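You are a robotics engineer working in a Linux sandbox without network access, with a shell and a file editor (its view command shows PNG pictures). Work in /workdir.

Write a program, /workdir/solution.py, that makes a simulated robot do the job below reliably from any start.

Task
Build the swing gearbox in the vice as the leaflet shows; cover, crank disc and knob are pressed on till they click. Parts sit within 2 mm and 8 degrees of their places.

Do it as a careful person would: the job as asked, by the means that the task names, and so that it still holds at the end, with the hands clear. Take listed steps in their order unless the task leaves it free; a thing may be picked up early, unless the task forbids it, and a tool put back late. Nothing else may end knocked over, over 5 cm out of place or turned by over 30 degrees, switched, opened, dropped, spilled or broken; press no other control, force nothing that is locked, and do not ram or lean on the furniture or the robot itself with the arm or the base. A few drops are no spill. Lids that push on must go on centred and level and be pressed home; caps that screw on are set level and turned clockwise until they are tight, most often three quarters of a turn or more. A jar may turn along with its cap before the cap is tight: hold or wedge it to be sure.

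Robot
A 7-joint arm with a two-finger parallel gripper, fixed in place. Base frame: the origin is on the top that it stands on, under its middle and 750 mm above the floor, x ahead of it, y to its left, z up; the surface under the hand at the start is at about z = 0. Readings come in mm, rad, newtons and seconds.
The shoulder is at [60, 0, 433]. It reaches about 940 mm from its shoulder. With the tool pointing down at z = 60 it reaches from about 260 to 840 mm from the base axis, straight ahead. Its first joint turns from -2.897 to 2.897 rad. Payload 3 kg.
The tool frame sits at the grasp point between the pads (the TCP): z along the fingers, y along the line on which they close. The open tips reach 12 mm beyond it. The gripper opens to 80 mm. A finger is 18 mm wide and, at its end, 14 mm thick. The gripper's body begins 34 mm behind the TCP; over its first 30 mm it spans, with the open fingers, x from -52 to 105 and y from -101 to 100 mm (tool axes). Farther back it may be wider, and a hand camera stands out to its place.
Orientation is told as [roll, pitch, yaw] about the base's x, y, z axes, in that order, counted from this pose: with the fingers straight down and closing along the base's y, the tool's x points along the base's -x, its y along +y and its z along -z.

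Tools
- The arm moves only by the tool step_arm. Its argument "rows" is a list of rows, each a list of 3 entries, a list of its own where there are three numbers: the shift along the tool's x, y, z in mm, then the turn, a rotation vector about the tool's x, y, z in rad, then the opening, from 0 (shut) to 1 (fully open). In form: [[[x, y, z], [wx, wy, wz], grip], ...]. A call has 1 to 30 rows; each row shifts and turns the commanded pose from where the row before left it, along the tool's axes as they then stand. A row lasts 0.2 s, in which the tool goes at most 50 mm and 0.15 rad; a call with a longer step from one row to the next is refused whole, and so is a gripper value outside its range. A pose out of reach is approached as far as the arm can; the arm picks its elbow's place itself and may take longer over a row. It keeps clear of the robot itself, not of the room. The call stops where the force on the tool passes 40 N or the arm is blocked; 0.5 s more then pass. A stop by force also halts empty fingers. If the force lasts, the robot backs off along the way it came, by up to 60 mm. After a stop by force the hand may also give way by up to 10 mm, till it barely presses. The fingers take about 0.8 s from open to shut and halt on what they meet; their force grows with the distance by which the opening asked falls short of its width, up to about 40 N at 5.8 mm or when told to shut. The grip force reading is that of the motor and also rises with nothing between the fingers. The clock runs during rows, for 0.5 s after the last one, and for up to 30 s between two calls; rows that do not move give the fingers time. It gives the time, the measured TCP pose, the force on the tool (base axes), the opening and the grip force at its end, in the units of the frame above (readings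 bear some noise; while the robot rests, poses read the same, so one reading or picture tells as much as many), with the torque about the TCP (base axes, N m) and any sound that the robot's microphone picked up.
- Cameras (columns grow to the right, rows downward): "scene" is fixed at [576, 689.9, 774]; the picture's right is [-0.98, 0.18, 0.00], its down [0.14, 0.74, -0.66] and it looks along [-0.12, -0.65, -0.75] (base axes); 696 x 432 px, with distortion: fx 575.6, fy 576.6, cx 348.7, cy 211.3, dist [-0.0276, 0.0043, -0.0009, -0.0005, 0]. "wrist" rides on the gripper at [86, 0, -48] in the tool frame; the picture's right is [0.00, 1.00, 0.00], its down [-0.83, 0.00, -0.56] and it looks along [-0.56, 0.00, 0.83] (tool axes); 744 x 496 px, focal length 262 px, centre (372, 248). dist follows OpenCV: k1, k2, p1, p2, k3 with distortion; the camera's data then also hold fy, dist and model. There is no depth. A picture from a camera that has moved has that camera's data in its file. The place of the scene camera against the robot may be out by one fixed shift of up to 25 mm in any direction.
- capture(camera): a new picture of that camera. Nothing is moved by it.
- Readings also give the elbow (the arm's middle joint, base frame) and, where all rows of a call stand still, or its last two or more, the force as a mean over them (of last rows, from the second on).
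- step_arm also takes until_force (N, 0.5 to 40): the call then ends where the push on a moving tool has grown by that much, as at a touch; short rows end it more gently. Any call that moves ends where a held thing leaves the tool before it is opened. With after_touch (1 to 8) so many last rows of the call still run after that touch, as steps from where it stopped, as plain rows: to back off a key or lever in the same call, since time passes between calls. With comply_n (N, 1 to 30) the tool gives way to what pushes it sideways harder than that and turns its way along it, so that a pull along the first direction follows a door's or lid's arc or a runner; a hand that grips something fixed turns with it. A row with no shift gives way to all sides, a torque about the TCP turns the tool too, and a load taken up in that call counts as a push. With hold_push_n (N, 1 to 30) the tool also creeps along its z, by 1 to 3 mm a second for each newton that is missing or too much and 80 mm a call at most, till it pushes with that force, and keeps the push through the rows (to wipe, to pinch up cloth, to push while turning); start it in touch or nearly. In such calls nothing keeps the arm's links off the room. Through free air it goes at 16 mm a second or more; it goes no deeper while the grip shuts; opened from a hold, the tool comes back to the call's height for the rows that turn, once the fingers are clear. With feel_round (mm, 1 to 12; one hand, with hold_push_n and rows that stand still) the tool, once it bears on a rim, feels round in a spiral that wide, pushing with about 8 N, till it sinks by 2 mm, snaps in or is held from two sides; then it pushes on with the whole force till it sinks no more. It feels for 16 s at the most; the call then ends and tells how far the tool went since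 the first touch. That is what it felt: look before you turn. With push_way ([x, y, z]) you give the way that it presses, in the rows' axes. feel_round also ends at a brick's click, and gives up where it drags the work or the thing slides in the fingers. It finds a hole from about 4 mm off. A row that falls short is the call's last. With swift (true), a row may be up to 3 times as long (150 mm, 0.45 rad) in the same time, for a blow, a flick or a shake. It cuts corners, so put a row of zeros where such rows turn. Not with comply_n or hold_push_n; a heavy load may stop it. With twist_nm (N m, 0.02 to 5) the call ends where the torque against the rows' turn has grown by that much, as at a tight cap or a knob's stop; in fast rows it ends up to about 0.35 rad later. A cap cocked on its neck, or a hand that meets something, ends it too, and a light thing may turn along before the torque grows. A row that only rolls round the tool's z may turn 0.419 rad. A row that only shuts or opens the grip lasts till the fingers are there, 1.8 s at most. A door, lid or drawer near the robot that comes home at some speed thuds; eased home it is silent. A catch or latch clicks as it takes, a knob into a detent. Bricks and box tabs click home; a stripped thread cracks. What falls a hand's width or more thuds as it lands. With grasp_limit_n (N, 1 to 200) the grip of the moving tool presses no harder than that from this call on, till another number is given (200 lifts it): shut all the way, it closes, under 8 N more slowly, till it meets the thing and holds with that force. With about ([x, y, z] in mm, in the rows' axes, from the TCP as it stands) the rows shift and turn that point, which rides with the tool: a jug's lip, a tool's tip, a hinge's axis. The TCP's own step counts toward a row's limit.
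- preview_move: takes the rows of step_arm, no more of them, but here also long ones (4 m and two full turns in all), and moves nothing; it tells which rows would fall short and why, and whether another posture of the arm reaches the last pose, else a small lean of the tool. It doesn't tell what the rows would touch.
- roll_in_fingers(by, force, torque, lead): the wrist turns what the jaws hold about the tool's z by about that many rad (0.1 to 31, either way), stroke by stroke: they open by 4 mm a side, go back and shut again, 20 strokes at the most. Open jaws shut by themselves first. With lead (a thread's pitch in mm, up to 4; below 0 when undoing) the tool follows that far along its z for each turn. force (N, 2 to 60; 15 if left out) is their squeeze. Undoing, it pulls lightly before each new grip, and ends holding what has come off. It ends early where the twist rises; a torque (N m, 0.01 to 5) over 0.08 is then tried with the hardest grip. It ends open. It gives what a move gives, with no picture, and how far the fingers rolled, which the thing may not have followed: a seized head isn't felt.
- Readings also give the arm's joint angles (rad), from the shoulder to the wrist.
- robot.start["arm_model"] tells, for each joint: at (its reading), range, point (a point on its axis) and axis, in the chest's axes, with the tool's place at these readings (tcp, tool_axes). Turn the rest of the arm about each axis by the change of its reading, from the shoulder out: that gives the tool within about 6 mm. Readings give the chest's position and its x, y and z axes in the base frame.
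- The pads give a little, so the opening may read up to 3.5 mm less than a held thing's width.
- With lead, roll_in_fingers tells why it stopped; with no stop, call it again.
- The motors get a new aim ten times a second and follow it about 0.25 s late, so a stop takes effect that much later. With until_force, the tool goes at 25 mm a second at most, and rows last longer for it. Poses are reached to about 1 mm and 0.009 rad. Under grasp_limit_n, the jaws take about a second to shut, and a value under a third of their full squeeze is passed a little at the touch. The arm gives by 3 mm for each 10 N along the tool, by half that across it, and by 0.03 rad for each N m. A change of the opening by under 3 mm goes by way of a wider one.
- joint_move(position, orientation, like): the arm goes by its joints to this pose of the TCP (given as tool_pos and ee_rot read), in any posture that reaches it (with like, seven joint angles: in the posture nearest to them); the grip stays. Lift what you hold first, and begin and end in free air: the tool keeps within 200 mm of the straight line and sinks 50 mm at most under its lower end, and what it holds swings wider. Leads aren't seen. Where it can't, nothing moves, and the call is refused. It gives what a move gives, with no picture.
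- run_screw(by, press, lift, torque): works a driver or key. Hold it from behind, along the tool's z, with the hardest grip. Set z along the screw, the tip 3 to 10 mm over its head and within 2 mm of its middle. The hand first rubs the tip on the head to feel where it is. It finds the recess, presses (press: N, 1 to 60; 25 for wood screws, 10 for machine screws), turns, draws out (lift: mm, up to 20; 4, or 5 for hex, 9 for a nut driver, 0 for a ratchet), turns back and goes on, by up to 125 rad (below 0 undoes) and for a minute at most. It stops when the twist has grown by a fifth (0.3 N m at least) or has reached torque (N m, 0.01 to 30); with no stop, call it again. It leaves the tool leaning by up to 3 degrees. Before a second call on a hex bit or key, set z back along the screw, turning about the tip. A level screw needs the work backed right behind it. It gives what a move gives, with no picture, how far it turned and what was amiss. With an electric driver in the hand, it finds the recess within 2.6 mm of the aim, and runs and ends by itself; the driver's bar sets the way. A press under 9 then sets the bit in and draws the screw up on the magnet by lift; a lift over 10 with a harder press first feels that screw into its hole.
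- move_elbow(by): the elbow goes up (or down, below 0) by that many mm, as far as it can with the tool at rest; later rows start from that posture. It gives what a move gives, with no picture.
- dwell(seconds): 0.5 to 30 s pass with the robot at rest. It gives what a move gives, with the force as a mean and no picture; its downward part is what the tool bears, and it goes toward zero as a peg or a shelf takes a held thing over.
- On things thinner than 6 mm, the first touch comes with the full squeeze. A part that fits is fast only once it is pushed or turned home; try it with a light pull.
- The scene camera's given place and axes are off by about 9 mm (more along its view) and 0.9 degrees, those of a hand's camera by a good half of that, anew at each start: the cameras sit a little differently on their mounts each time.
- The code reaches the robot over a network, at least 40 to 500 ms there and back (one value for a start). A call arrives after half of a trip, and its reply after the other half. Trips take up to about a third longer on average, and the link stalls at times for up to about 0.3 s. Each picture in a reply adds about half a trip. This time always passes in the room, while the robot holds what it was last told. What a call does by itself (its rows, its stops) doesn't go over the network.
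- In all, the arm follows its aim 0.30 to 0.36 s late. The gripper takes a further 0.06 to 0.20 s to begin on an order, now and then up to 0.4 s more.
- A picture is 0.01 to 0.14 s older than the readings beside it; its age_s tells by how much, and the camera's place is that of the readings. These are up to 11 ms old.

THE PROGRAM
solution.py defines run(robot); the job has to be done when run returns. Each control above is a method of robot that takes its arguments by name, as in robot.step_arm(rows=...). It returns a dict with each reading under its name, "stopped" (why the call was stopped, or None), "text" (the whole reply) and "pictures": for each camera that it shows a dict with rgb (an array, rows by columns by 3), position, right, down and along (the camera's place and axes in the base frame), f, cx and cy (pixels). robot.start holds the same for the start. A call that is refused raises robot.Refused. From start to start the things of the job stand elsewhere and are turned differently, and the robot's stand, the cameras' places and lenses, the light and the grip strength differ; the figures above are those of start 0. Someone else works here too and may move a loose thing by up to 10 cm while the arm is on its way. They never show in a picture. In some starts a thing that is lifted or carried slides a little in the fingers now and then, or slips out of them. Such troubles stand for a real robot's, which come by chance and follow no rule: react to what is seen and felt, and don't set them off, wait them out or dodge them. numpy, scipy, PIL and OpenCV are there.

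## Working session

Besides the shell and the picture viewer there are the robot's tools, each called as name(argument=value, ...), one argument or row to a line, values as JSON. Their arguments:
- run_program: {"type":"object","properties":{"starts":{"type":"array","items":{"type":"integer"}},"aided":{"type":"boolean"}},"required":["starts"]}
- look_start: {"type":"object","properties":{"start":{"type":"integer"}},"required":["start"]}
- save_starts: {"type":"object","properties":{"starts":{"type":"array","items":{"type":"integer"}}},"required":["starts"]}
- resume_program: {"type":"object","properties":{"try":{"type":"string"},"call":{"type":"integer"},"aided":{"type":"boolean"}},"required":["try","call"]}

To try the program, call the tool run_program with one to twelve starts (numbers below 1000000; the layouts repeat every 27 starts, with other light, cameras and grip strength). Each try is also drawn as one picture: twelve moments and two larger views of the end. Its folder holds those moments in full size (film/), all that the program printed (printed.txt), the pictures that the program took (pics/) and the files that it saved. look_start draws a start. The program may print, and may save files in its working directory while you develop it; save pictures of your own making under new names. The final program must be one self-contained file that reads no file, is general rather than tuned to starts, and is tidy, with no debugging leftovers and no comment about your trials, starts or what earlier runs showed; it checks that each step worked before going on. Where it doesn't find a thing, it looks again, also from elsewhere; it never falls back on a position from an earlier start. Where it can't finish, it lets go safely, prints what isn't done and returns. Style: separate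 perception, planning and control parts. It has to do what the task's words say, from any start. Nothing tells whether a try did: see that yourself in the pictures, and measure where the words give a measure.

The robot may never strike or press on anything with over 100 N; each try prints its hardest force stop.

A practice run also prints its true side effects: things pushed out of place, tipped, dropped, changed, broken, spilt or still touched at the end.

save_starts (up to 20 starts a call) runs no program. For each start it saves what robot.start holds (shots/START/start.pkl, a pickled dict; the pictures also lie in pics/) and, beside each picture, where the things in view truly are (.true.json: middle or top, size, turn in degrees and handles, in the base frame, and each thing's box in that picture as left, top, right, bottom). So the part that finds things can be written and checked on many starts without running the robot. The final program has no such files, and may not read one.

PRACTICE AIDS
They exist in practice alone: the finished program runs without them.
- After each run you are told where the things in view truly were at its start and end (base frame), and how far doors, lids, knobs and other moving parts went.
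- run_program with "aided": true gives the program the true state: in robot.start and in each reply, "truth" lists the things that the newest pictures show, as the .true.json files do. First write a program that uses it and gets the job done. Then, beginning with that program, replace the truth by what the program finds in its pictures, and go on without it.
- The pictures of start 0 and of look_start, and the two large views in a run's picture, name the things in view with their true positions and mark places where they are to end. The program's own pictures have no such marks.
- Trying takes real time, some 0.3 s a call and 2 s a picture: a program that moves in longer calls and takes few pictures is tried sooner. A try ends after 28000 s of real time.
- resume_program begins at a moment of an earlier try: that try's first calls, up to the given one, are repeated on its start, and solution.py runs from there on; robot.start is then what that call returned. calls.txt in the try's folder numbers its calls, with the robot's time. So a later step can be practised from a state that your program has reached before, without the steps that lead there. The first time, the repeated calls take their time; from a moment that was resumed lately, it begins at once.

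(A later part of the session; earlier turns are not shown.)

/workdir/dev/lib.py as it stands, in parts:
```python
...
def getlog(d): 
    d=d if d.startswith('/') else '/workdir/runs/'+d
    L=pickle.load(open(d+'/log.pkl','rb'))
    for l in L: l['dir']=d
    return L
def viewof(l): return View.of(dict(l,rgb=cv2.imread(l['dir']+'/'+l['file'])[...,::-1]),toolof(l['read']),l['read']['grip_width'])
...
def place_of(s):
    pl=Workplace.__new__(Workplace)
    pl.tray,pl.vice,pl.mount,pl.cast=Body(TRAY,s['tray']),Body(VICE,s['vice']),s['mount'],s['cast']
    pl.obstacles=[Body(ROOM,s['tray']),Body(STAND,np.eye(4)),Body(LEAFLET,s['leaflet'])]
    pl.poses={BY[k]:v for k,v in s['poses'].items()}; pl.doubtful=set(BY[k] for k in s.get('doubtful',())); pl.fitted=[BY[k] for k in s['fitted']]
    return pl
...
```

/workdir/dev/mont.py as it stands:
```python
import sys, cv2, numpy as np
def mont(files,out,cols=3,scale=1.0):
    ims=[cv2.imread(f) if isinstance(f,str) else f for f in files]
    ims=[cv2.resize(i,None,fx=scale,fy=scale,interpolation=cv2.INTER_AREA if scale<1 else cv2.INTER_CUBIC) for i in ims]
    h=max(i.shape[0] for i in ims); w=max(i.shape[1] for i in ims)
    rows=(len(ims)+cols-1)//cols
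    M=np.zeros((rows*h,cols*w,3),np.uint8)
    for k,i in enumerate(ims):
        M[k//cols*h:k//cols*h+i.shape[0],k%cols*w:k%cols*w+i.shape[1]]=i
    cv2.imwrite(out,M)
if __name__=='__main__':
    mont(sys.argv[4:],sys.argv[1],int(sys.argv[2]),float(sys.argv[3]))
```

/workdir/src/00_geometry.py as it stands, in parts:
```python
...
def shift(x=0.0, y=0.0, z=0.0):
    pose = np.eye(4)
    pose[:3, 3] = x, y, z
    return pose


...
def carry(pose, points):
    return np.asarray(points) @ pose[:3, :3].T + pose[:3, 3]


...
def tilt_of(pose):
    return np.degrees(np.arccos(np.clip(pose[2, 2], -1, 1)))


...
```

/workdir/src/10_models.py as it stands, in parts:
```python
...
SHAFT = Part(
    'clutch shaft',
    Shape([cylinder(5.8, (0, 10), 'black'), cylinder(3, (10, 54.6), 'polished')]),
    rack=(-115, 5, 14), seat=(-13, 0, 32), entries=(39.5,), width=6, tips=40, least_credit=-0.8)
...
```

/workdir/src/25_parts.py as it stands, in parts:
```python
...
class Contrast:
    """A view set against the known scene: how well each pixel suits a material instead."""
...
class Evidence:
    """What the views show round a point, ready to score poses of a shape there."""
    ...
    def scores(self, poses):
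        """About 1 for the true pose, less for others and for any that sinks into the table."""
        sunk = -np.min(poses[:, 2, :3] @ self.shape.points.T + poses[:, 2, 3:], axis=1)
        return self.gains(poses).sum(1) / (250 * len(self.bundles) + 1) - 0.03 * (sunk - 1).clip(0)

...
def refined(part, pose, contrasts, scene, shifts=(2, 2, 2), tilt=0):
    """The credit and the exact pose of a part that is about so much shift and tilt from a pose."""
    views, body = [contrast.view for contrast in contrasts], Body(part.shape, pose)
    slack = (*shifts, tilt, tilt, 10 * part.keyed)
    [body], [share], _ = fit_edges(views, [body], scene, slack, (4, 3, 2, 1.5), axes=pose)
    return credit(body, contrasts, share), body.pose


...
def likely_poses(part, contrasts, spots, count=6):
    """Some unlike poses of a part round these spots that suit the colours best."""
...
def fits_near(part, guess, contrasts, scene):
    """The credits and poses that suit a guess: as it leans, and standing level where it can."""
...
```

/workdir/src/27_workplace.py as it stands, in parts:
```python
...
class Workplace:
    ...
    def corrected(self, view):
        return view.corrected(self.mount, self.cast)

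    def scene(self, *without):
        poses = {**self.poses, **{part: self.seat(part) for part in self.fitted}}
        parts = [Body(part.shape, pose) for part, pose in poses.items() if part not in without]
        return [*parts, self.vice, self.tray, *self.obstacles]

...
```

```bash
cd /workdir && cat dev/lib.py dev/t_loc.py loc.sh dev/t_land.py; grep -n -E 'SETBACK|DROP|x0[5-9][0-9]' runs/051_start77/notes.txt | head -30
```

```text
import sys,pickle,json,glob,time,os; sys.path.insert(0,'/workdir/dev')
src=''.join(open(f).read() for f in sorted(glob.glob('/workdir/src/*.py')))
open(f'/tmp/sol_{os.getpid()}.py','w').write(src); exec(compile(src,f'/tmp/sol_{os.getpid()}.py','exec'))
from mont import mont
np.set_printoptions(precision=2,suppress=True,linewidth=200)
def shot(n): return pickle.load(open(f'/workdir/shots/{n}/start.pkl','rb'))
def things(n): return {t['name']:t for c in('scene','wrist') for t in json.load(open(f'/workdir/shots/{n%27}/pics/000_{c}.true.json'))['things']}
def truth_tray(n):
    t=things(n)['gearbox cover']; A=turn(z=t['yaw']); p=np.round(A[:3,:3].T@t['centre']/5)*5-[145,40,0]; return A@shift(p[0],p[1],0)
def toolof(r):
    pose=shift(*r['tool_pos']); pose[:3,:3]=Rotation.from_euler('xyz',r['ee_rot']).as_matrix(); return pose@FINGERS_DOWN
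def getlog(d): 
    d=d if d.startswith('/') else '/workdir/runs/'+d
    L=pickle.load(open(d+'/log.pkl','rb'))
    for l in L: l['dir']=d
    return L
def viewof(l): return View.of(dict(l,rgb=cv2.imread(l['dir']+'/'+l['file'])[...,::-1]),toolof(l['read']),l['read']['grip_width'])
def perr(T,P):
    E=inv(T)@P; return np.r_[E[:3,3],np.degrees(np.arctan2(E[1,0],E[0,0]))]
def draw(view,bodies,centre=None,half=None,size=400,scene=(),gamma=.7,text='',reach=None):
    im=(255*((np.exp(view.image)-10).clip(0,255)/255)**gamma).astype(np.uint8)[...,::-1]
    if centre is None: s=size/744; o=np.zeros(2); dims=(size,int(496*s))
    else:
        h=half*262/((centre-view.eye)@view.camera[:3,2]); s=size/2/h; o=np.nan_to_num(view.project(np.array(centre)))-h; dims=(size,size)
    im=cv2.warpAffine(im,np.float32([[s,0,-o[0]*s],[0,s,-o[1]*s]]),dims,flags=cv2.INTER_CUBIC)
    for b in bodies:
        P=carry(b.pose,outline(b.shape,carry(inv(b.pose),view.eye))[0]); P=P[in_sight(P,view.eye,[b,*scene])]
        for u in view.project(P):
            if np.isfinite(u).all(): cv2.circle(im,tuple(((u-o)*s*4).astype(int).tolist()),4,(0,0,255),-1,cv2.LINE_AA,2)
        if reach:
            for u in match_edges(view,b,scene,reach).pixels: cv2.circle(im,tuple(((u-o)*s*4).astype(int).tolist()),4,(255,255,0),-1,cv2.LINE_AA,2)
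    cv2.putText(im,text,(3,14),0,.5,(0,255,255),1); return im
DS=['016_start1','016_start2','016_start9']+['017_start%d'%n for n in (4,5,8,10,11,13,14,19,20,21,22,25)]
BY={p.name:p for p in PARTS}
def dataset(d):
    L=getlog(d); tp,vp,m=pickle.load(open(L[0]['dir']+'/cal.pkl','rb')); tray=Body(TRAY,tp)
    cast=colour_cast([viewof(l).corrected(m,0) for l in L if l['tag']=='survey'],tray)
    for l in L: l['v']=viewof(l).corrected(m,cast)
    scene=[Body(VICE,vp),tray]+find_obstacles([l['v'] for l in L if l['tag']=='survey'],tray)
    rack={p:Body(p.shape,tp@shift(*p.rack)) for p in (WASHER,SHAFT,WHEEL,SPRING,COVER)}
    return L,scene,rack,cast
def boxc(b): return carry(b.pose,(b.shape.low+b.shape.high)/2)

def closeviews(L,p):
    S=[l for l in L if l['tag']==p.name]; t=S[-1]['truth'][p.name]
    S2=[l for l in S if norm(np.subtract(l['truth'][p.name]['centre'],t['centre']))<2]
    if len(S2)<2: S2=[l for l in S if l not in S2 or 0] if False else [l for l in S if norm(np.subtract(l['truth'][p.name]['centre'],t['centre']))>=2]
    return [l['v'] for l in S2],S2[-1]['truth'][p.name]
def note(*a): pass
def place_of(s):
    pl=Workplace.__new__(Workplace)
    pl.tray,pl.vice,pl.mount,pl.cast=Body(TRAY,s['tray']),Body(VICE,s['vice']),s['mount'],s['cast']
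    pl.obstacles=[Body(ROOM,s['tray']),Body(STAND,np.eye(4)),Body(LEAFLET,s['leaflet'])]
    pl.poses={BY[k]:v for k,v in s['poses'].items()}; pl.doubtful=set(BY[k] for k in s.get('doubtful',())); pl.fitted=[BY[k] for k in s['fitted']]
    return pl
class FakeArm:
    def __init__(s,K,q): s.K=K; s.joints=np.array(q); s.opening=80; s.force=np.zeros(3); s.aim=s.tool; s.sounds=''
    @property
    def tool(s): return s.K.forward(s.joints)[0]
    def jump(s,pose,joints=None):
        q=s.K.solve(pose,s.joints if joints is None else joints,True)
        if q is None or s.K.spare(q)<0: raise Setback('fake: out of reach')
        s.joints=q; s.aim=pose
    settle=jump
    def slide(s,pose,step=15,touch=None): s.jump(pose); return False
    def set_opening(s,o,squeeze=0): s.opening=o or s.width; return True
def fakejob(n):
    s,H,st=pickle.load(open('/workdir/dev/places.pkl','rb'))[n]; j=Job.__new__(Job); pl=j.place=place_of(s); pl.trails={}
    pl.obstacles+=[Body(Shape([box(*zip(a,b),None,30)]),pl.tray.pose) for a,b in H]
    j.kinematics=Kinematics(st); j.router=Router(j.kinematics,pl.tray); j.part=j.held=None
    j.look=lambda: type('V',(),dict(eye=carry(j.arm.tool,CAMERA[:3,3])))
    return j
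"""re-run find_part on the close views of runs; args: half runs..."""
import lib
from lib import *
runs=sorted(os.path.basename(d) for a in sys.argv[2:] for d in glob.glob('/workdir/runs/'+a+'*'))
OUT=[]; seen=set(); N=[]; lib.note=lambda *a: N.append(a); k=0; ONLY=os.environ.get('ONLY','')
for d in runs:
    L=getlog(d); I=[i for i,l in enumerate(L) if l['tag'].endswith('locate/look_at/look')]
    for j in range(0,len(I)-2,3):
        G=[L[i] for i in I[j:j+3]]; l=G[-1]; p=BY[l['part']]
        if ONLY and p.name.split()[1] not in ONLY: continue
        if p.name not in l['state']['poses']: l['state']['poses'][p.name]=shift(*np.mean([x['read']['tool_pos'] for x in G],0)[:2],8)
        t=l['truth'][p.name]; key=(d,p.name,tuple(t['centre']))
        if d>='032' and (key in seen or norm(carry(l['state']['poses'][p.name],p.shape.middle)-t['centre'])>100): continue
        seen.add(key); k+=1
        if k%2!=int(sys.argv[1]): continue
        pl=place_of(l['state']); vs=[pl.corrected(viewof(x)) for x in G]; m=carry(pl.poses[p],p.shape.middle); t=l['truth'].get(p.name); N.clear()
        P=find_part(p,vs,pl.scene(p),shift(*m[:2]),(130,130),[pl.poses[p]])
        tt=t.get('tilt',0); fold=lambda a: min(a,180-a) if p.reversible else a
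        def err(P): return np.round([norm(boxc(Body(p.shape,P))-t['centre']+(0,0,0.5)),fold(tilt_of(P))-fold(tt),p.keyed*(tt<30)*wrapped(np.degrees(np.arctan2(P[1,0],P[0,0]))-t['yaw'])],1)
        good=lambda e: e[0]<2.2 and abs(e[1])<7 and abs(e[2])<6
        C=[(n[1:4],err(n[4]),n[4] is P) for n in N if n[0]=='cand']; OUT.append((d,I[j],p.name,norm(m-t['centre']),tt,C))
        if (P is None and norm(m-t['centre'])<100) or P is not None and (not good(err(P)) or tt==0 and tilt_of(P)>1):
            print(d[:3]+d[9:],I[j],p.name.split()[1],carry(inv(pl.vice.pose),t['centre']).round(),'tilt',tt,'off %.0f'%norm(m-t['centre']),*['got %s %s'%(np.round(c[0],1),c[1]) for c in C if c[2]],*['good %s'%np.round(c[0],1) for c in C if good(c[1])][:2])
pickle.dump(OUT,open(f'/tmp/loc{sys.argv[1]}.pkl','wb')); print(k,'cases')
cd /workdir; (./py t_loc.py 0 "$@" > /tmp/a & ./py t_loc.py 1 "$@" > /tmp/b; wait); sort /tmp/a /tmp/b
from lib import *
import re
for f in sorted(glob.glob('/workdir/runs/0[345]*/notes.txt')):
    T=open(f).read().splitlines(); d=f.split('/')[-2]; L=None; t0=None
    for i,a in enumerate(T):
        if 'grip/set_opening' in a: t0=int(a.split()[1][:-1])
        m=re.match(r'# SETBACK (\w+ \w+) .*(left the tool|slipped)',a)
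        if m and t0:
            L=L or getlog(d); n=int(T[i-1].split()[0]); t1=int(T[i-1].split()[1][:-1])
            S=[l for l in L if l['n']>n and m[1] in l['truth'] and l['truth'][m[1]]['n']>n]
            if S: t=S[0]['truth'][m[1]]; print(d[:3]+d[9:],m[1],t1-t0,'s',T[i-1].split()[2][-30:],carry(inv(S[0]['state']['vice']),t['centre']).round(),t.get('tilt'))
            t0=None
59:# SETBACK thrust washer it slipped out of the fingers
61:# SETBACK thrust washer the held thing left the tool
136:# SETBACK thrust washer the fingers met something on the way to it
273:# SETBACK crank gear the held thing left the tool
400:# SETBACK clutch shaft DROP
405:174 review/resurvey/survey x050.png
407:176 review/resurvey/survey x051.png
409:178 review/resurvey/survey x052.png
411:180 review/resurvey/survey x053.png
415:182 locate/look_at/look x054.png
417:184 locate/look_at/look x055.png
419:186 locate/look_at/look x056.png
445:188 locate/look_at/look x057.png
447:190 locate/look_at/look x058.png
449:192 locate/look_at/look x059.png
464:195 locate/leads/resurvey/survey x060.png
466:197 locate/leads/resurvey/survey x061.png
468:199 locate/leads/resurvey/survey x062.png
470:201 locate/leads/resurvey/survey x063.png
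472:203 locate/leads/resurvey/survey x064.png
483:205 locate/look_at/look x065.png
485:207 locate/look_at/look x066.png
487:209 locate/look_at/look x067.png
496:212 locate/leads/resurvey/survey x068.png
498:214 locate/leads/resurvey/survey x069.png
500:216 locate/leads/resurvey/survey x070.png
502:218 locate/leads/resurvey/survey x071.png
504:220 locate/leads/resurvey/survey x072.png
518:222 locate/look_at/look x073.png
520:224 locate/look_at/look x074.png
```

```bash
cd /workdir && cat dev/t_show.py; ./py t_show.py 05177:54,55,56,57,58,59
```

```text
from lib import *
ims=[]
for a in sys.argv[1:]:
    d,I=a.split(':'); L=getlog(d[:3]+'_start'+d[3:])
    for i in map(int,I.split(',')):
        l=L[i]; pl=place_of(l['state']); p=BY[l['part']]; v=pl.corrected(viewof(l))
        ims.append(draw(v,[],np.array(l['truth'][p.name]['centre']),int(os.environ.get('H',40)),300,text='%s:%d'%(d,i)))
mont(ims,'/workdir/v/a.png',4)
```

View /workdir/v/a.png

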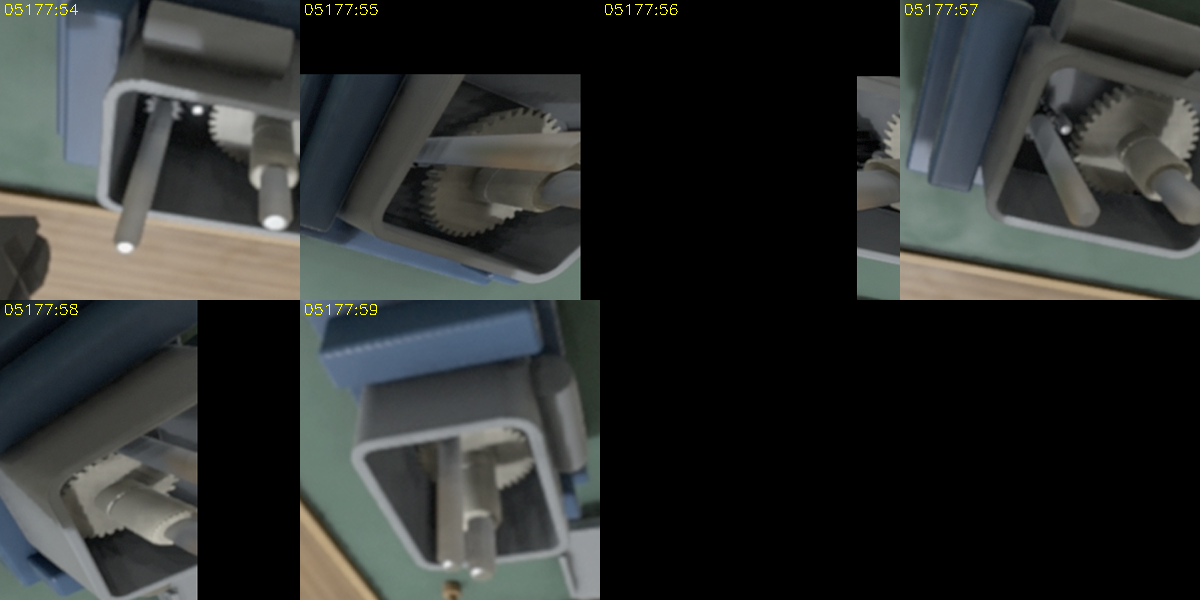

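```bash
cd /workdir && cat > dev/t_rod.py <<'EOF'
import lib
from lib import *
L=getlog('051_start77'); I=[i for i,l in enumerate(L) if l['tag'].endswith('locate/look_at/look') and i>=54]
p=SHAFT
for j in range(0,len(I)-2,3):
    G=[L[i] for i in I[j:j+3]]; l=G[-1]; pl=place_of(l['state']); vs=[pl.corrected(viewof(x)) for x in G]; t=l['truth'][p.name]
    sc=pl.scene(p); C=[Contrast(v,sc) for v in vs]; P=shift(*t['centre'][:2],32)
    b,Q=refined(p,P,C,sc,(2,2,0)); ev=Evidence(p.shape,C,carry(Q,p.shape.middle))
    print(I[j],carry(inv(pl.vice.pose),np.mean([x['read']['tool_pos'] for x in G],0)).round(),'belief %.2f'%b,(inv(pl.vice.pose)@Q)[:3,3],'score',ev.scores(Q[None]))
    spots=carry(pl.vice.pose,[(-20,-9,38),(-20,9,38)])
    for g in likely_poses(p,C,spots):
        print('   ',(inv(pl.vice.pose)@g)[:3,3].round(),round(tilt_of(g)),[(round(b,1),(inv(pl.vice.pose)@Q)[:3,3].round(),Evidence(p.shape,C,carry(Q,p.shape.middle)).scores(Q[None])) for b,Q in fits_near(p,g,C,sc)][:1])
EOF
./py t_rod.py | cut -c1-160
```

```text
54 [ 13. -42.  99.] belief 1.16 [-23.1    0.59  31.36] score [0.05]
    [-24.   6.  34.] 5 [(np.float64(0.0), array([-23.,   8.,  36.]), array([0.05]))]
    [-24.  -9.  27.] 0 [(np.float64(-0.7), array([-25.,  -9.,  26.]), array([0.05]))]
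    [-29.  -4.  21.] 27 [(np.float64(-1.2), array([-28.,  -5.,  19.]), array([0.04]))]
    [-25.   2.  26.] 39 [(np.float64(-1.0), array([-25.,   7.,  28.]), array([0.]))]
    [-24.  16.  29.] 100 [(np.float64(-0.7), array([-24.,  15.,  28.]), array([0.]))]
    [-16.  17.  33.] 120 [(np.float64(-2.5), array([-16.,  17.,  33.]), array([0.]))]
57 [-63. -50. 100.] belief 0.30 [-23.13   0.43  31.36] score [0.04]
    [-24.  -8.  35.] 10 [(np.float64(-0.7), array([-24., -10.,  34.]), array([0.06]))]
    [-29.  13.  31.] 20 [(np.float64(-1.0), array([-28.,   9.,  31.]), array([0.03]))]
    [-40.  -9.  22.] 35 [(np.float64(-2.0), array([-39.,  -8.,  21.]), array([0.01]))]
    [-22.  19.  44.] 140 [(np.float64(-1.5), array([-17.,  18.,  39.]), array([-0.02]))]
    [-15.  15.  32.] 124 [(np.float64(-3.2), array([-15.,  15.,  32.]), array([0.01]))]
    [ -4. -16.  28.] 115 [(np.float64(-2.7), array([ -3., -16.,  29.]), array([0.01]))]
65 [-105.  -35.  100.] belief 0.32 [-23.16   0.47  31.36] score [0.02]
    [-25. -13.  32.] 14 [(np.float64(-0.1), array([-25., -10.,  40.]), array([0.04]))]
    [-26. -19.  11.] 4 [(np.float64(-0.5), array([-26., -24.,  42.]), array([0.01]))]
    [-24. -16.  26.] 10 [(np.float64(0.3), array([-25., -14.,  28.]), array([0.05]))]
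    [-14.   3.  16.] 25 [(np.float64(-0.6), array([-26., -22.,  41.]), array([0.02]))]
    [-39.   6.  34.] 122 [(np.float64(0.7), array([-40.,   0.,  34.]), array([-0.34]))]
    [-27. -18.  26.] 90 [(np.float64(-3.2), array([-27., -18.,  26.]), array([0.01]))]
73 [ 24. -38.  99.] belief 0.62 [-23.23   0.29  31.36] score [0.04]
    [-24.  21.  39.] 25 [(np.float64(0.5), array([-26.,  12.,  37.]), array([0.03]))]
    [-20. -19.  21.] 0 [(np.float64(-0.5), array([-20., -20.,  19.]), array([0.07]))]
    [-35.  -3.  27.] 35 [(np.float64(-1.1), array([-35.,  -3.,  24.]), array([0.04]))]
    [-38.  16.  13.] 31 [(np.float64(-1.7), array([-37.,  16.,  12.]), array([-0.01]))]
    [-17. -13.  16.] 50 [(np.float64(-2.0), array([-20., -10.,  15.]), array([0.]))]
    [-20.  22.  55.] 160 [(np.float64(-1.3), array([-20.,  22.,  52.]), array([-0.01]))]
86 [-113.  -48.  100.] belief 2.10 [-23.85   1.68  31.36] score [0.07]
    [-28. -14.  35.] 18 [(np.float64(-0.5), array([-29., -16.,  32.]), array([0.07]))]
    [-20. -13.  31.] 10 [(np.float64(0.9), array([-17., -12.,  29.]), array([0.07]))]
    [-21. -11.  23.] 21 [(np.float64(-0.2), array([-19., -12.,  19.]), array([0.08]))]
    [-18.   3.  29.] 13 [(np.float64(-0.1), array([-18.,   2.,  27.]), array([0.07]))]
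    [-17.  12.  36.] 14 [(np.float64(-0.6), array([-18.,  11.,  36.]), array([0.05]))]
    [-23.  -9.  17.] 36 [(np.float64(-0.2), array([-24.,  -9.,  18.]), array([-0.]))]
94 [-105.  -35.   99.] belief -1.41 [-22.85  -1.94  31.36] score [-0.02]
    [-13.  -0.  19.] 35 [(np.float64(1.3), array([-13.,  20.,  37.]), array([0.03]))]
    [-17.  -7.  20.] 18 [(np.float64(-0.1), array([-18.,   1.,  32.]), array([0.04]))]
    [-15.  10.  29.] 35 [(np.float64(0.5), array([-15.,  12.,  31.]), array([0.02]))]
    [-27. -35.  18.] 47 [(np.float64(1.5), array([-26., -32.,  20.]), array([0.02]))]
    [-28. -32.  26.] 75 [(np.float64(-0.4), array([-26., -32.,  23.]), array([-0.]))]
    [-47.  -3.  17.] 36 [(np.float64(-1.0), array([-44.,  -8.,  16.]), array([0.01]))]
    [-25.   0.  16.] 38 [(np.float64(-1.7), array([-23.,   1.,  16.]), array([0.01]))]
102 [ 24. -38. 100.] belief -2.50 [-22.48  -1.93  31.36] score [-0.1]
    [-12. -19.  18.] 20 [(np.float64(0.4), array([-11., -17.,  18.]), array([0.05]))]
    [-4.  3. 28.] 46 [(np.float64(-1.2), array([-4.,  3., 28.]), array([0.03]))]
    [-19.  14.  30.] 46 [(np.float64(-1.2), array([-20.,  15.,  29.]), array([0.]))]
    [-22.  10.  41.] 134 [(np.float64(0.3), array([-22.,   9.,  42.]), array([-0.01]))]
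    [-31.  20.  46.] 110 [(np.float64(-1.4), array([-33.,  21.,  47.]), array([-0.03]))]
    [-27.  20.  52.] 166 [(np.float64(-3.2), array([-27.,  20.,  52.]), array([0.]))]
115 [-113.  -48.  100.] belief -2.33 [-21.87  -2.94  31.36] score [-0.04]
    [-22.  -4.  18.] 22 [(np.float64(0.4), array([-24.,  -5.,  15.]), array([0.03]))]
    [-4.  6. 29.] 46 [(np.float64(-0.5), array([-3.,  4., 30.]), array([0.02]))]
    [-10.  14.  34.] 50 [(np.float64(0.7), array([-13.,  18.,  36.]), array([0.04]))]
    [-4. -9. 30.] 35 [(np.float64(-0.6), array([ -6., -11.,  29.]), array([-0.]))]
    [  4. -18.  30.] 95 [(np.float64(-0.5), array([  2., -22.,  34.]), array([-0.03]))]
    [-16.  -5.  14.] 45 [(np.float64(-0.8), array([-16., -16.,  14.]), array([0.]))]
    [-18.   3.  12.] 20 [(np.float64(-0.7), array([-17.,   5.,  12.]), array([-0.]))]
123 [-105.  -35.   99.] belief -1.16 [-22.39  -2.08  31.36] score [-0.03]
    [-20.  -7.  19.] 14 [(np.float64(0.2), array([-14.,  15.,  32.]), array([-0.]))]
    [-14.   1.  18.] 35 [(np.float64(-1.0), array([-13.,   4.,  26.]), array([-0.02]))]
    [-18.   2.  29.] 16 [(np.float64(0.1), array([-16.,   3.,  29.]), array([0.03]))]
    [-29. -34.  18.] 46 [(np.float64(-1.2), array([-31., -33.,  18.]), array([0.01]))]
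    [-6. -3.  7.] 20 [(np.float64(1.0), array([-8., 28., 20.]), array([0.]))]
    [  4. -18.  33.] 115 [(np.float64(-0.1), array([  6., -18.,  32.]), array([0.]))]
    [-24.   6.  16.] 48 [(np.float64(-0.2), array([-21.,   7.,  16.]), array([0.02]))]
131 [ 24. -38.  99.] belief -2.55 [-22.23  -2.21  31.36] score [-0.1]
    [-13. -17.  20.] 20 [(np.float64(-0.1), array([-11., -15.,  19.]), array([0.05]))]
    [-10.   6.  26.] 40 [(np.float64(-0.5), array([-11.,   6.,  26.]), array([0.02]))]
    [-20.  18.  33.] 46 [(np.float64(-0.7), array([-21.,  19.,  32.]), array([0.01]))]
    [-23.  14.  34.] 14 [(np.float64(-0.1), array([-21.,  15.,  32.]), array([0.]))]
    [-27.  20.  54.] 166 [(np.float64(-0.1), array([-27.,  21.,  54.]), array([0.]))]
    [-23.   8.  41.] 133 [(np.float64(0.8), array([-22.,   8.,  41.]), array([-0.]))]
144 [-113.  -48.   99.] belief -2.40 [-22.86  -2.6   31.36] score [-0.05]
    [  0. -17.  23.] 35 [(np.float64(-0.6), array([ -0., -12.,  24.]), array([0.05]))]
    [-3.  5. 29.] 46 [(np.float64(-0.4), array([-4.,  7., 27.]), array([0.01]))]
    [-9. 12. 33.] 50 [(np.float64(0.1), array([-13.,  15.,  37.]), array([0.03]))]
    [-27. -13.  25.] 14 [(np.float64(-0.8), array([-27., -13.,  22.]), array([0.]))]
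    [-13.  19.  34.] 90 [(np.float64(-0.7), array([-13.,  19.,  33.]), array([0.]))]
    [  5. -12.  28.] 90 [(np.float64(-1.6), array([  5., -13.,  28.]), array([0.]))]
152 [-105.  -34.  100.] belief -1.09 [-22.52  -2.18  31.36] score [-0.02]
    [-18.   1.  19.] 31 [(np.float64(-0.1), array([-16.,  10.,  31.]), array([0.03]))]
    [-11.  -0.  22.] 35 [(np.float64(2.3), array([-19., -21.,  11.]), array([0.09]))]
    [-19. -11.  25.] 10 [(np.float64(0.6), array([-19.,  -9.,  28.]), array([0.05]))]
    [-15.  19.  25.] 39 [(np.float64(0.6), array([-12.,  19.,  27.]), array([0.02]))]
    [-18. -12.  13.] 11 [(np.float64(-3.0), array([-12., -11., -19.]), array([-0.57]))]
    [-27. -35.  18.] 47 [(np.float64(1.1), array([-25., -33.,  19.]), array([0.03]))]
160 [ 24. -38. 100.] belief -2.34 [-22.12  -2.48  31.36] score [-0.1]
    [-22. -15.  18.] 10 [(np.float64(-0.0), array([-26., -17.,  16.]), array([0.01]))]
    [-11.   3.  24.] 35 [(np.float64(-0.6), array([-11.,   4.,  25.]), array([0.01]))]
    [-26.  27.  30.] 90 [(np.float64(-2.3), array([-21.,  29.,  31.]), array([-0.01]))]
    [-20.  16.  32.] 46 [(np.float64(-1.2), array([-20.,  18.,  30.]), array([-0.01]))]
    [-32.  13.  31.] 10 [(np.float64(-0.8), array([-31.,  -2.,  18.]), array([0.02]))]
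    [-26.  20.  55.] 169 [(np.float64(0.0), array([-27.,  20.,  54.]), array([0.]))]
173 [-113.  -49.   99.] belief -2.36 [-21.6   -4.27  31.36] score [-0.04]
    [-9.  8. 30.] 45 [(np.float64(0.0), array([-8.,  8., 29.]), array([0.03]))]
    [-22.  -3.  18.] 22 [(np.float64(0.2), array([-28.,   5.,  20.]), array([0.04]))]
    [-28. -13.  19.] 6 [(np.float64(-0.3), array([-27., -15.,  17.]), array([0.02]))]
    [-26.   3.  33.] 16 [(np.float64(-0.4), array([-25.,  -0.,  33.]), array([0.02]))]
    [-21.  19.  37.] 100 [(np.float64(-3.4), array([-21.,  19.,  37.]), array([-0.]))]
    [-29. -13.  36.] 125 [(np.float64(-1.5), array([-29., -12.,  35.]), array([0.]))]
181 [-105.  -34.   99.] belief -0.99 [-22.52  -2.12  31.36] score [-0.02]
    [-14.   0.  20.] 36 [(np.float64(0.3), array([-14.,  14.,  31.]), array([0.02]))]
    [-17.  -6.  20.] 15 [(np.float64(-0.3), array([-15.,   9.,  28.]), array([0.02]))]
    [-18.   5.  26.] 25 [(np.float64(0.2), array([-15.,  12.,  31.]), array([0.01]))]
    [-20.  -9.  27.] 10 [(np.float64(0.1), array([-20.,  -8.,  28.]), array([0.03]))]
    [-29. -34.  18.] 51 [(np.float64(-0.3), array([-29., -33.,  18.]), array([0.02]))]
    [-32. -29.  32.] 96 [(np.float64(0.8), array([-31., -29.,  34.]), array([-0.01]))]
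    [-23.  -0.  24.] 80 [(np.float64(-1.2), array([-25.,   5.,  24.]), array([-0.]))]
189 [ 24. -38.  99.] belief -2.41 [-22.3   -2.32  31.36] score [-0.1]
    [-7.  9. 27.] 45 [(np.float64(-1.1), array([-9., 10., 27.]), array([0.01]))]
    [-20. -15.  15.] 11 [(np.float64(-0.7), array([-18., -18.,  15.]), array([0.04]))]
    [-20.  16.  32.] 46 [(np.float64(-1.3), array([-20.,  18.,  31.]), array([0.]))]
    [-24.  27.  30.] 90 [(np.float64(-0.9), array([-24.,  24.,  32.]), array([-0.]))]
    [-28.  13.  33.] 11 [(np.float64(-0.3), array([-27.,  15.,  32.]), array([0.01]))]
    [-29.  -2.  26.] 90 [(np.float64(-3.2), array([-29.,  -2.,  26.]), array([-0.01]))]
202 [-113.  -48.  100.] belief -2.50 [-22.04  -2.84  31.36] score [-0.05]
    [  0. -17.  23.] 35 [(np.float64(-0.2), array([  1., -10.,  25.]), array([0.04]))]
    [-3.  3. 28.] 46 [(np.float64(-0.5), array([-2.,  4., 29.]), array([0.02]))]
    [-26.  -9.  23.] 10 [(np.float64(-1.2), array([-27., -10.,  22.]), array([0.02]))]
    [-13.  13.  32.] 45 [(np.float64(-0.4), array([-14.,  14.,  31.]), array([-0.]))]
    [-23.  20.  53.] 158 [(np.float64(-2.1), array([-22.,  21.,  53.]), array([0.]))]
    [-27.  -9.  23.] 80 [(np.float64(-3.3), array([-27.,  -9.,  23.]), array([0.]))]
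210 [-104.  -35.  100.] belief -1.26 [-22.27  -1.75  31.36] score [-0.03]
    [-14.  -2.  18.] 31 [(np.float64(0.3), array([-21., -13.,  28.]), array([0.04]))]
    [-17.  -8.  20.] 18 [(np.float64(0.3), array([-15.,   9.,  30.]), array([0.02]))]
    [-17.   6.  26.] 25 [(np.float64(0.3), array([-15.,  12.,  30.]), array([0.02]))]
    [-20.  18.  16.] 52 [(np.float64(-1.9), array([-13.,  16.,  11.]), array([0.]))]
    [-29. -34.  18.] 46 [(np.float64(-0.8), array([-31., -33.,  19.]), array([0.01]))]
    [-20.  13.  23.] 80 [(np.float64(2.0), array([-17.,  30.,  22.]), array([0.]))]
218 [ 24. -38. 100.] belief -2.30 [-22.89  -2.57  31.36] score [-0.1]
    [-12. -19.  18.] 20 [(np.float64(0.3), array([-11., -16.,  17.]), array([0.05]))]
    [-23.  22.  35.] 22 [(np.float64(-1.2), array([-24.,  36.,  45.]), array([-0.03]))]
    [-25.  30.  30.] 90 [(np.float64(0.3), array([-13.,  38.,  33.]), array([-0.02]))]
    [-24.  11.  43.] 135 [(np.float64(0.1), array([-25.,  14.,  45.]), array([0.]))]
    [-27.  20.  54.] 166 [(np.float64(-0.1), array([-27.,  21.,  54.]), array([0.]))]
    [-31.   8.  42.] 132 [(np.float64(1.0), array([-31.,   7.,  39.]), array([-0.]))]
231 [-113.  -48.   99.] belief -2.57 [-22.17  -2.61  31.36] score [-0.05]
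    [-22.  -0.  19.] 26 [(np.float64(-0.1), array([-24.,  -2.,  16.]), array([0.04]))]
    [-6.  4. 29.] 45 [(np.float64(0.1), array([-8.,  7., 28.]), array([0.04]))]
    [-9. 12. 33.] 50 [(np.float64(-0.3), array([-13.,  15.,  38.]), array([0.01]))]
    [-28. -13.  19.] 6 [(np.float64(-0.4), array([-27., -16.,  17.]), array([0.01]))]
    [-21.  -2.  13.] 27 [(np.float64(-0.2), array([-19.,   1.,  11.]), array([-0.]))]
    [-26. -23.  38.] 90 [(np.float64(-1.7), array([-27., -23.,  39.]), array([-0.]))]
239 [-105.  -34.  100.] belief -1.15 [-22.7   -2.2   31.36] score [-0.03]
    [-14.  -2.  18.] 31 [(np.float64(0.7), array([-13.,  18.,  36.]), array([0.02]))]
    [-18.   5.  26.] 25 [(np.float64(0.1), array([-16.,   9.,  30.]), array([0.02]))]
    [-20.  -9.  27.] 10 [(np.float64(0.1), array([-19.,  -6.,  29.]), array([0.02]))]
    [-22. -10.  38.] 11 [(np.float64(0.6), array([-20., -10.,  29.]), array([0.02]))]
    [-25. -29.  22.] 38 [(np.float64(0.9), array([-25., -30.,  24.]), array([0.01]))]
    [-30. -32.  25.] 75 [(np.float64(0.1), array([-29., -31.,  26.]), array([0.01]))]
    [-22.   5.  28.] 115 [(np.float64(-3.4), array([-22.,   5.,  28.]), array([0.01]))]
247 [ 24. -38.  99.] belief -2.04 [-22.69  -2.21  31.36] score [-0.09]
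    [-11.  -6.  19.] 27 [(np.float64(0.1), array([-10.,  -4.,  19.]), array([0.05]))]
    [-14.  14.  33.] 50 [(np.float64(-1.0), array([-13.,  15.,  31.]), array([0.02]))]
    [-25.  26.  30.] 90 [(np.float64(-1.1), array([-27.,  24.,  33.]), array([0.]))]
    [-23.  22.  35.] 22 [(np.float64(-0.7), array([-25.,  16.,  40.]), array([-0.]))]
    [-27.   7.  33.] 6 [(np.float64(-0.1), array([-27.,   7.,  33.]), array([0.]))]
    [-44.  12.  25.] 46 [(np.float64(-1.2), array([-47.,  18.,  26.]), array([-0.02]))]
```

```bash
cd /workdir && grep -n -E 'SETBACK|# grasp|grip/|SHOVE' runs/051_start77/notes.txt | tail -22 | cut -c1-170; ./py t_show.py 05177:86,87,88,94,95,96,102,103; ./py - <<'EOF'
from lib import *
L=getlog('051_start77')
for i in (54,86,94,102,247): print(i,{k:v for k,v in L[i]['truth']['clutch shaft'].items() if k in('centre','tilt','n')},L[i]['n'])
EOF
```

```text
265:105 229s fetch/grip/slide [-69.3 -81.1  37.1] y-93 F [ 0.  1. -1.] w 24.6 q3 0.2 
266:106 231s fetch/grip/settle/jump [-69.5 -80.9  32.9] y-93 F [-1. -1.  1.] w 24.6 q3 0.2 
267:107 232s fetch/grip/settle/jump [-69.3 -81.   33. ] y-93 F [-0. -1. -0.] w 24.6 q3 0.2 
268:108 234s fetch/grip/set_opening [-69.4 -81.   33. ] y-93 F [-0. -0.  0.] w 11.9 q3 0.2 
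273:# SETBACK crank gear the held thing left the tool
350:# grasp crank gear True 0.00 180.00 8
356:137 294s fetch/grip/slide [ -41.  -146.6   42.8] y-20 F [ 0.  0. -1.] w 20.1 q3 0.0 
357:138 295s fetch/grip/settle/jump [ -41.1 -146.2   40.7] y-20 F [ 0. -0.  1.] w 20.1 q3 0.0 
358:139 297s fetch/grip/settle/jump [ -41.2 -146.3   40.7] y-20 F [ 1. -0. -1.] w 20.1 q3 0.0 
359:140 299s fetch/grip/set_opening [ -40.4 -146.9   40.7] y-20 F [-1.  1. -1.] w 7.0 q3 0.0 
384:# grasp clutch shaft True 0.00 180.00 6
392:162 344s fetch/grip/slide [-114.4    4.6   68.3] y-160 F [ 1. -1. -0.] w 17.5 q3 0.2 
393:163 346s fetch/grip/settle/jump [-115.4    5.7   65.9] y-160 F [0. 0. 0.] w 17.5 q3 0.2 
394:164 348s fetch/grip/set_opening [-115.4    5.5   65.9] y-160 F [ 1.  1. -1.] w 4.9 q3 0.2 
400:# SETBACK clutch shaft DROP
556:# SETBACK clutch shaft it is nowhere to be seen
679:# SETBACK clutch shaft it is nowhere to be seen
797:# SETBACK clutch shaft it is nowhere to be seen
923:# SETBACK clutch shaft it is nowhere to be seen
1049:# SETBACK clutch shaft it is nowhere to be seen
1181:# SETBACK clutch shaft it is nowhere to be seen
1295:# SETBACK clutch shaft it is nowhere to be seen
54 {'centre': [477.0, 215.0, 60.0], 'tilt': 0, 'n': 182} 182
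86 {'centre': [477.0, 215.0, 60.0], 'tilt': 0, 'n': 250} 250
94 {'centre': [478.0, 212.0, 52.0], 'tilt': 55, 'n': 267} 267
102 {'centre': [478.0, 212.0, 52.0], 'tilt': 55, 'n': 284} 284
247 {'centre': [478.0, 212.0, 52.0], 'tilt': 55, 'n': 594} 594
```

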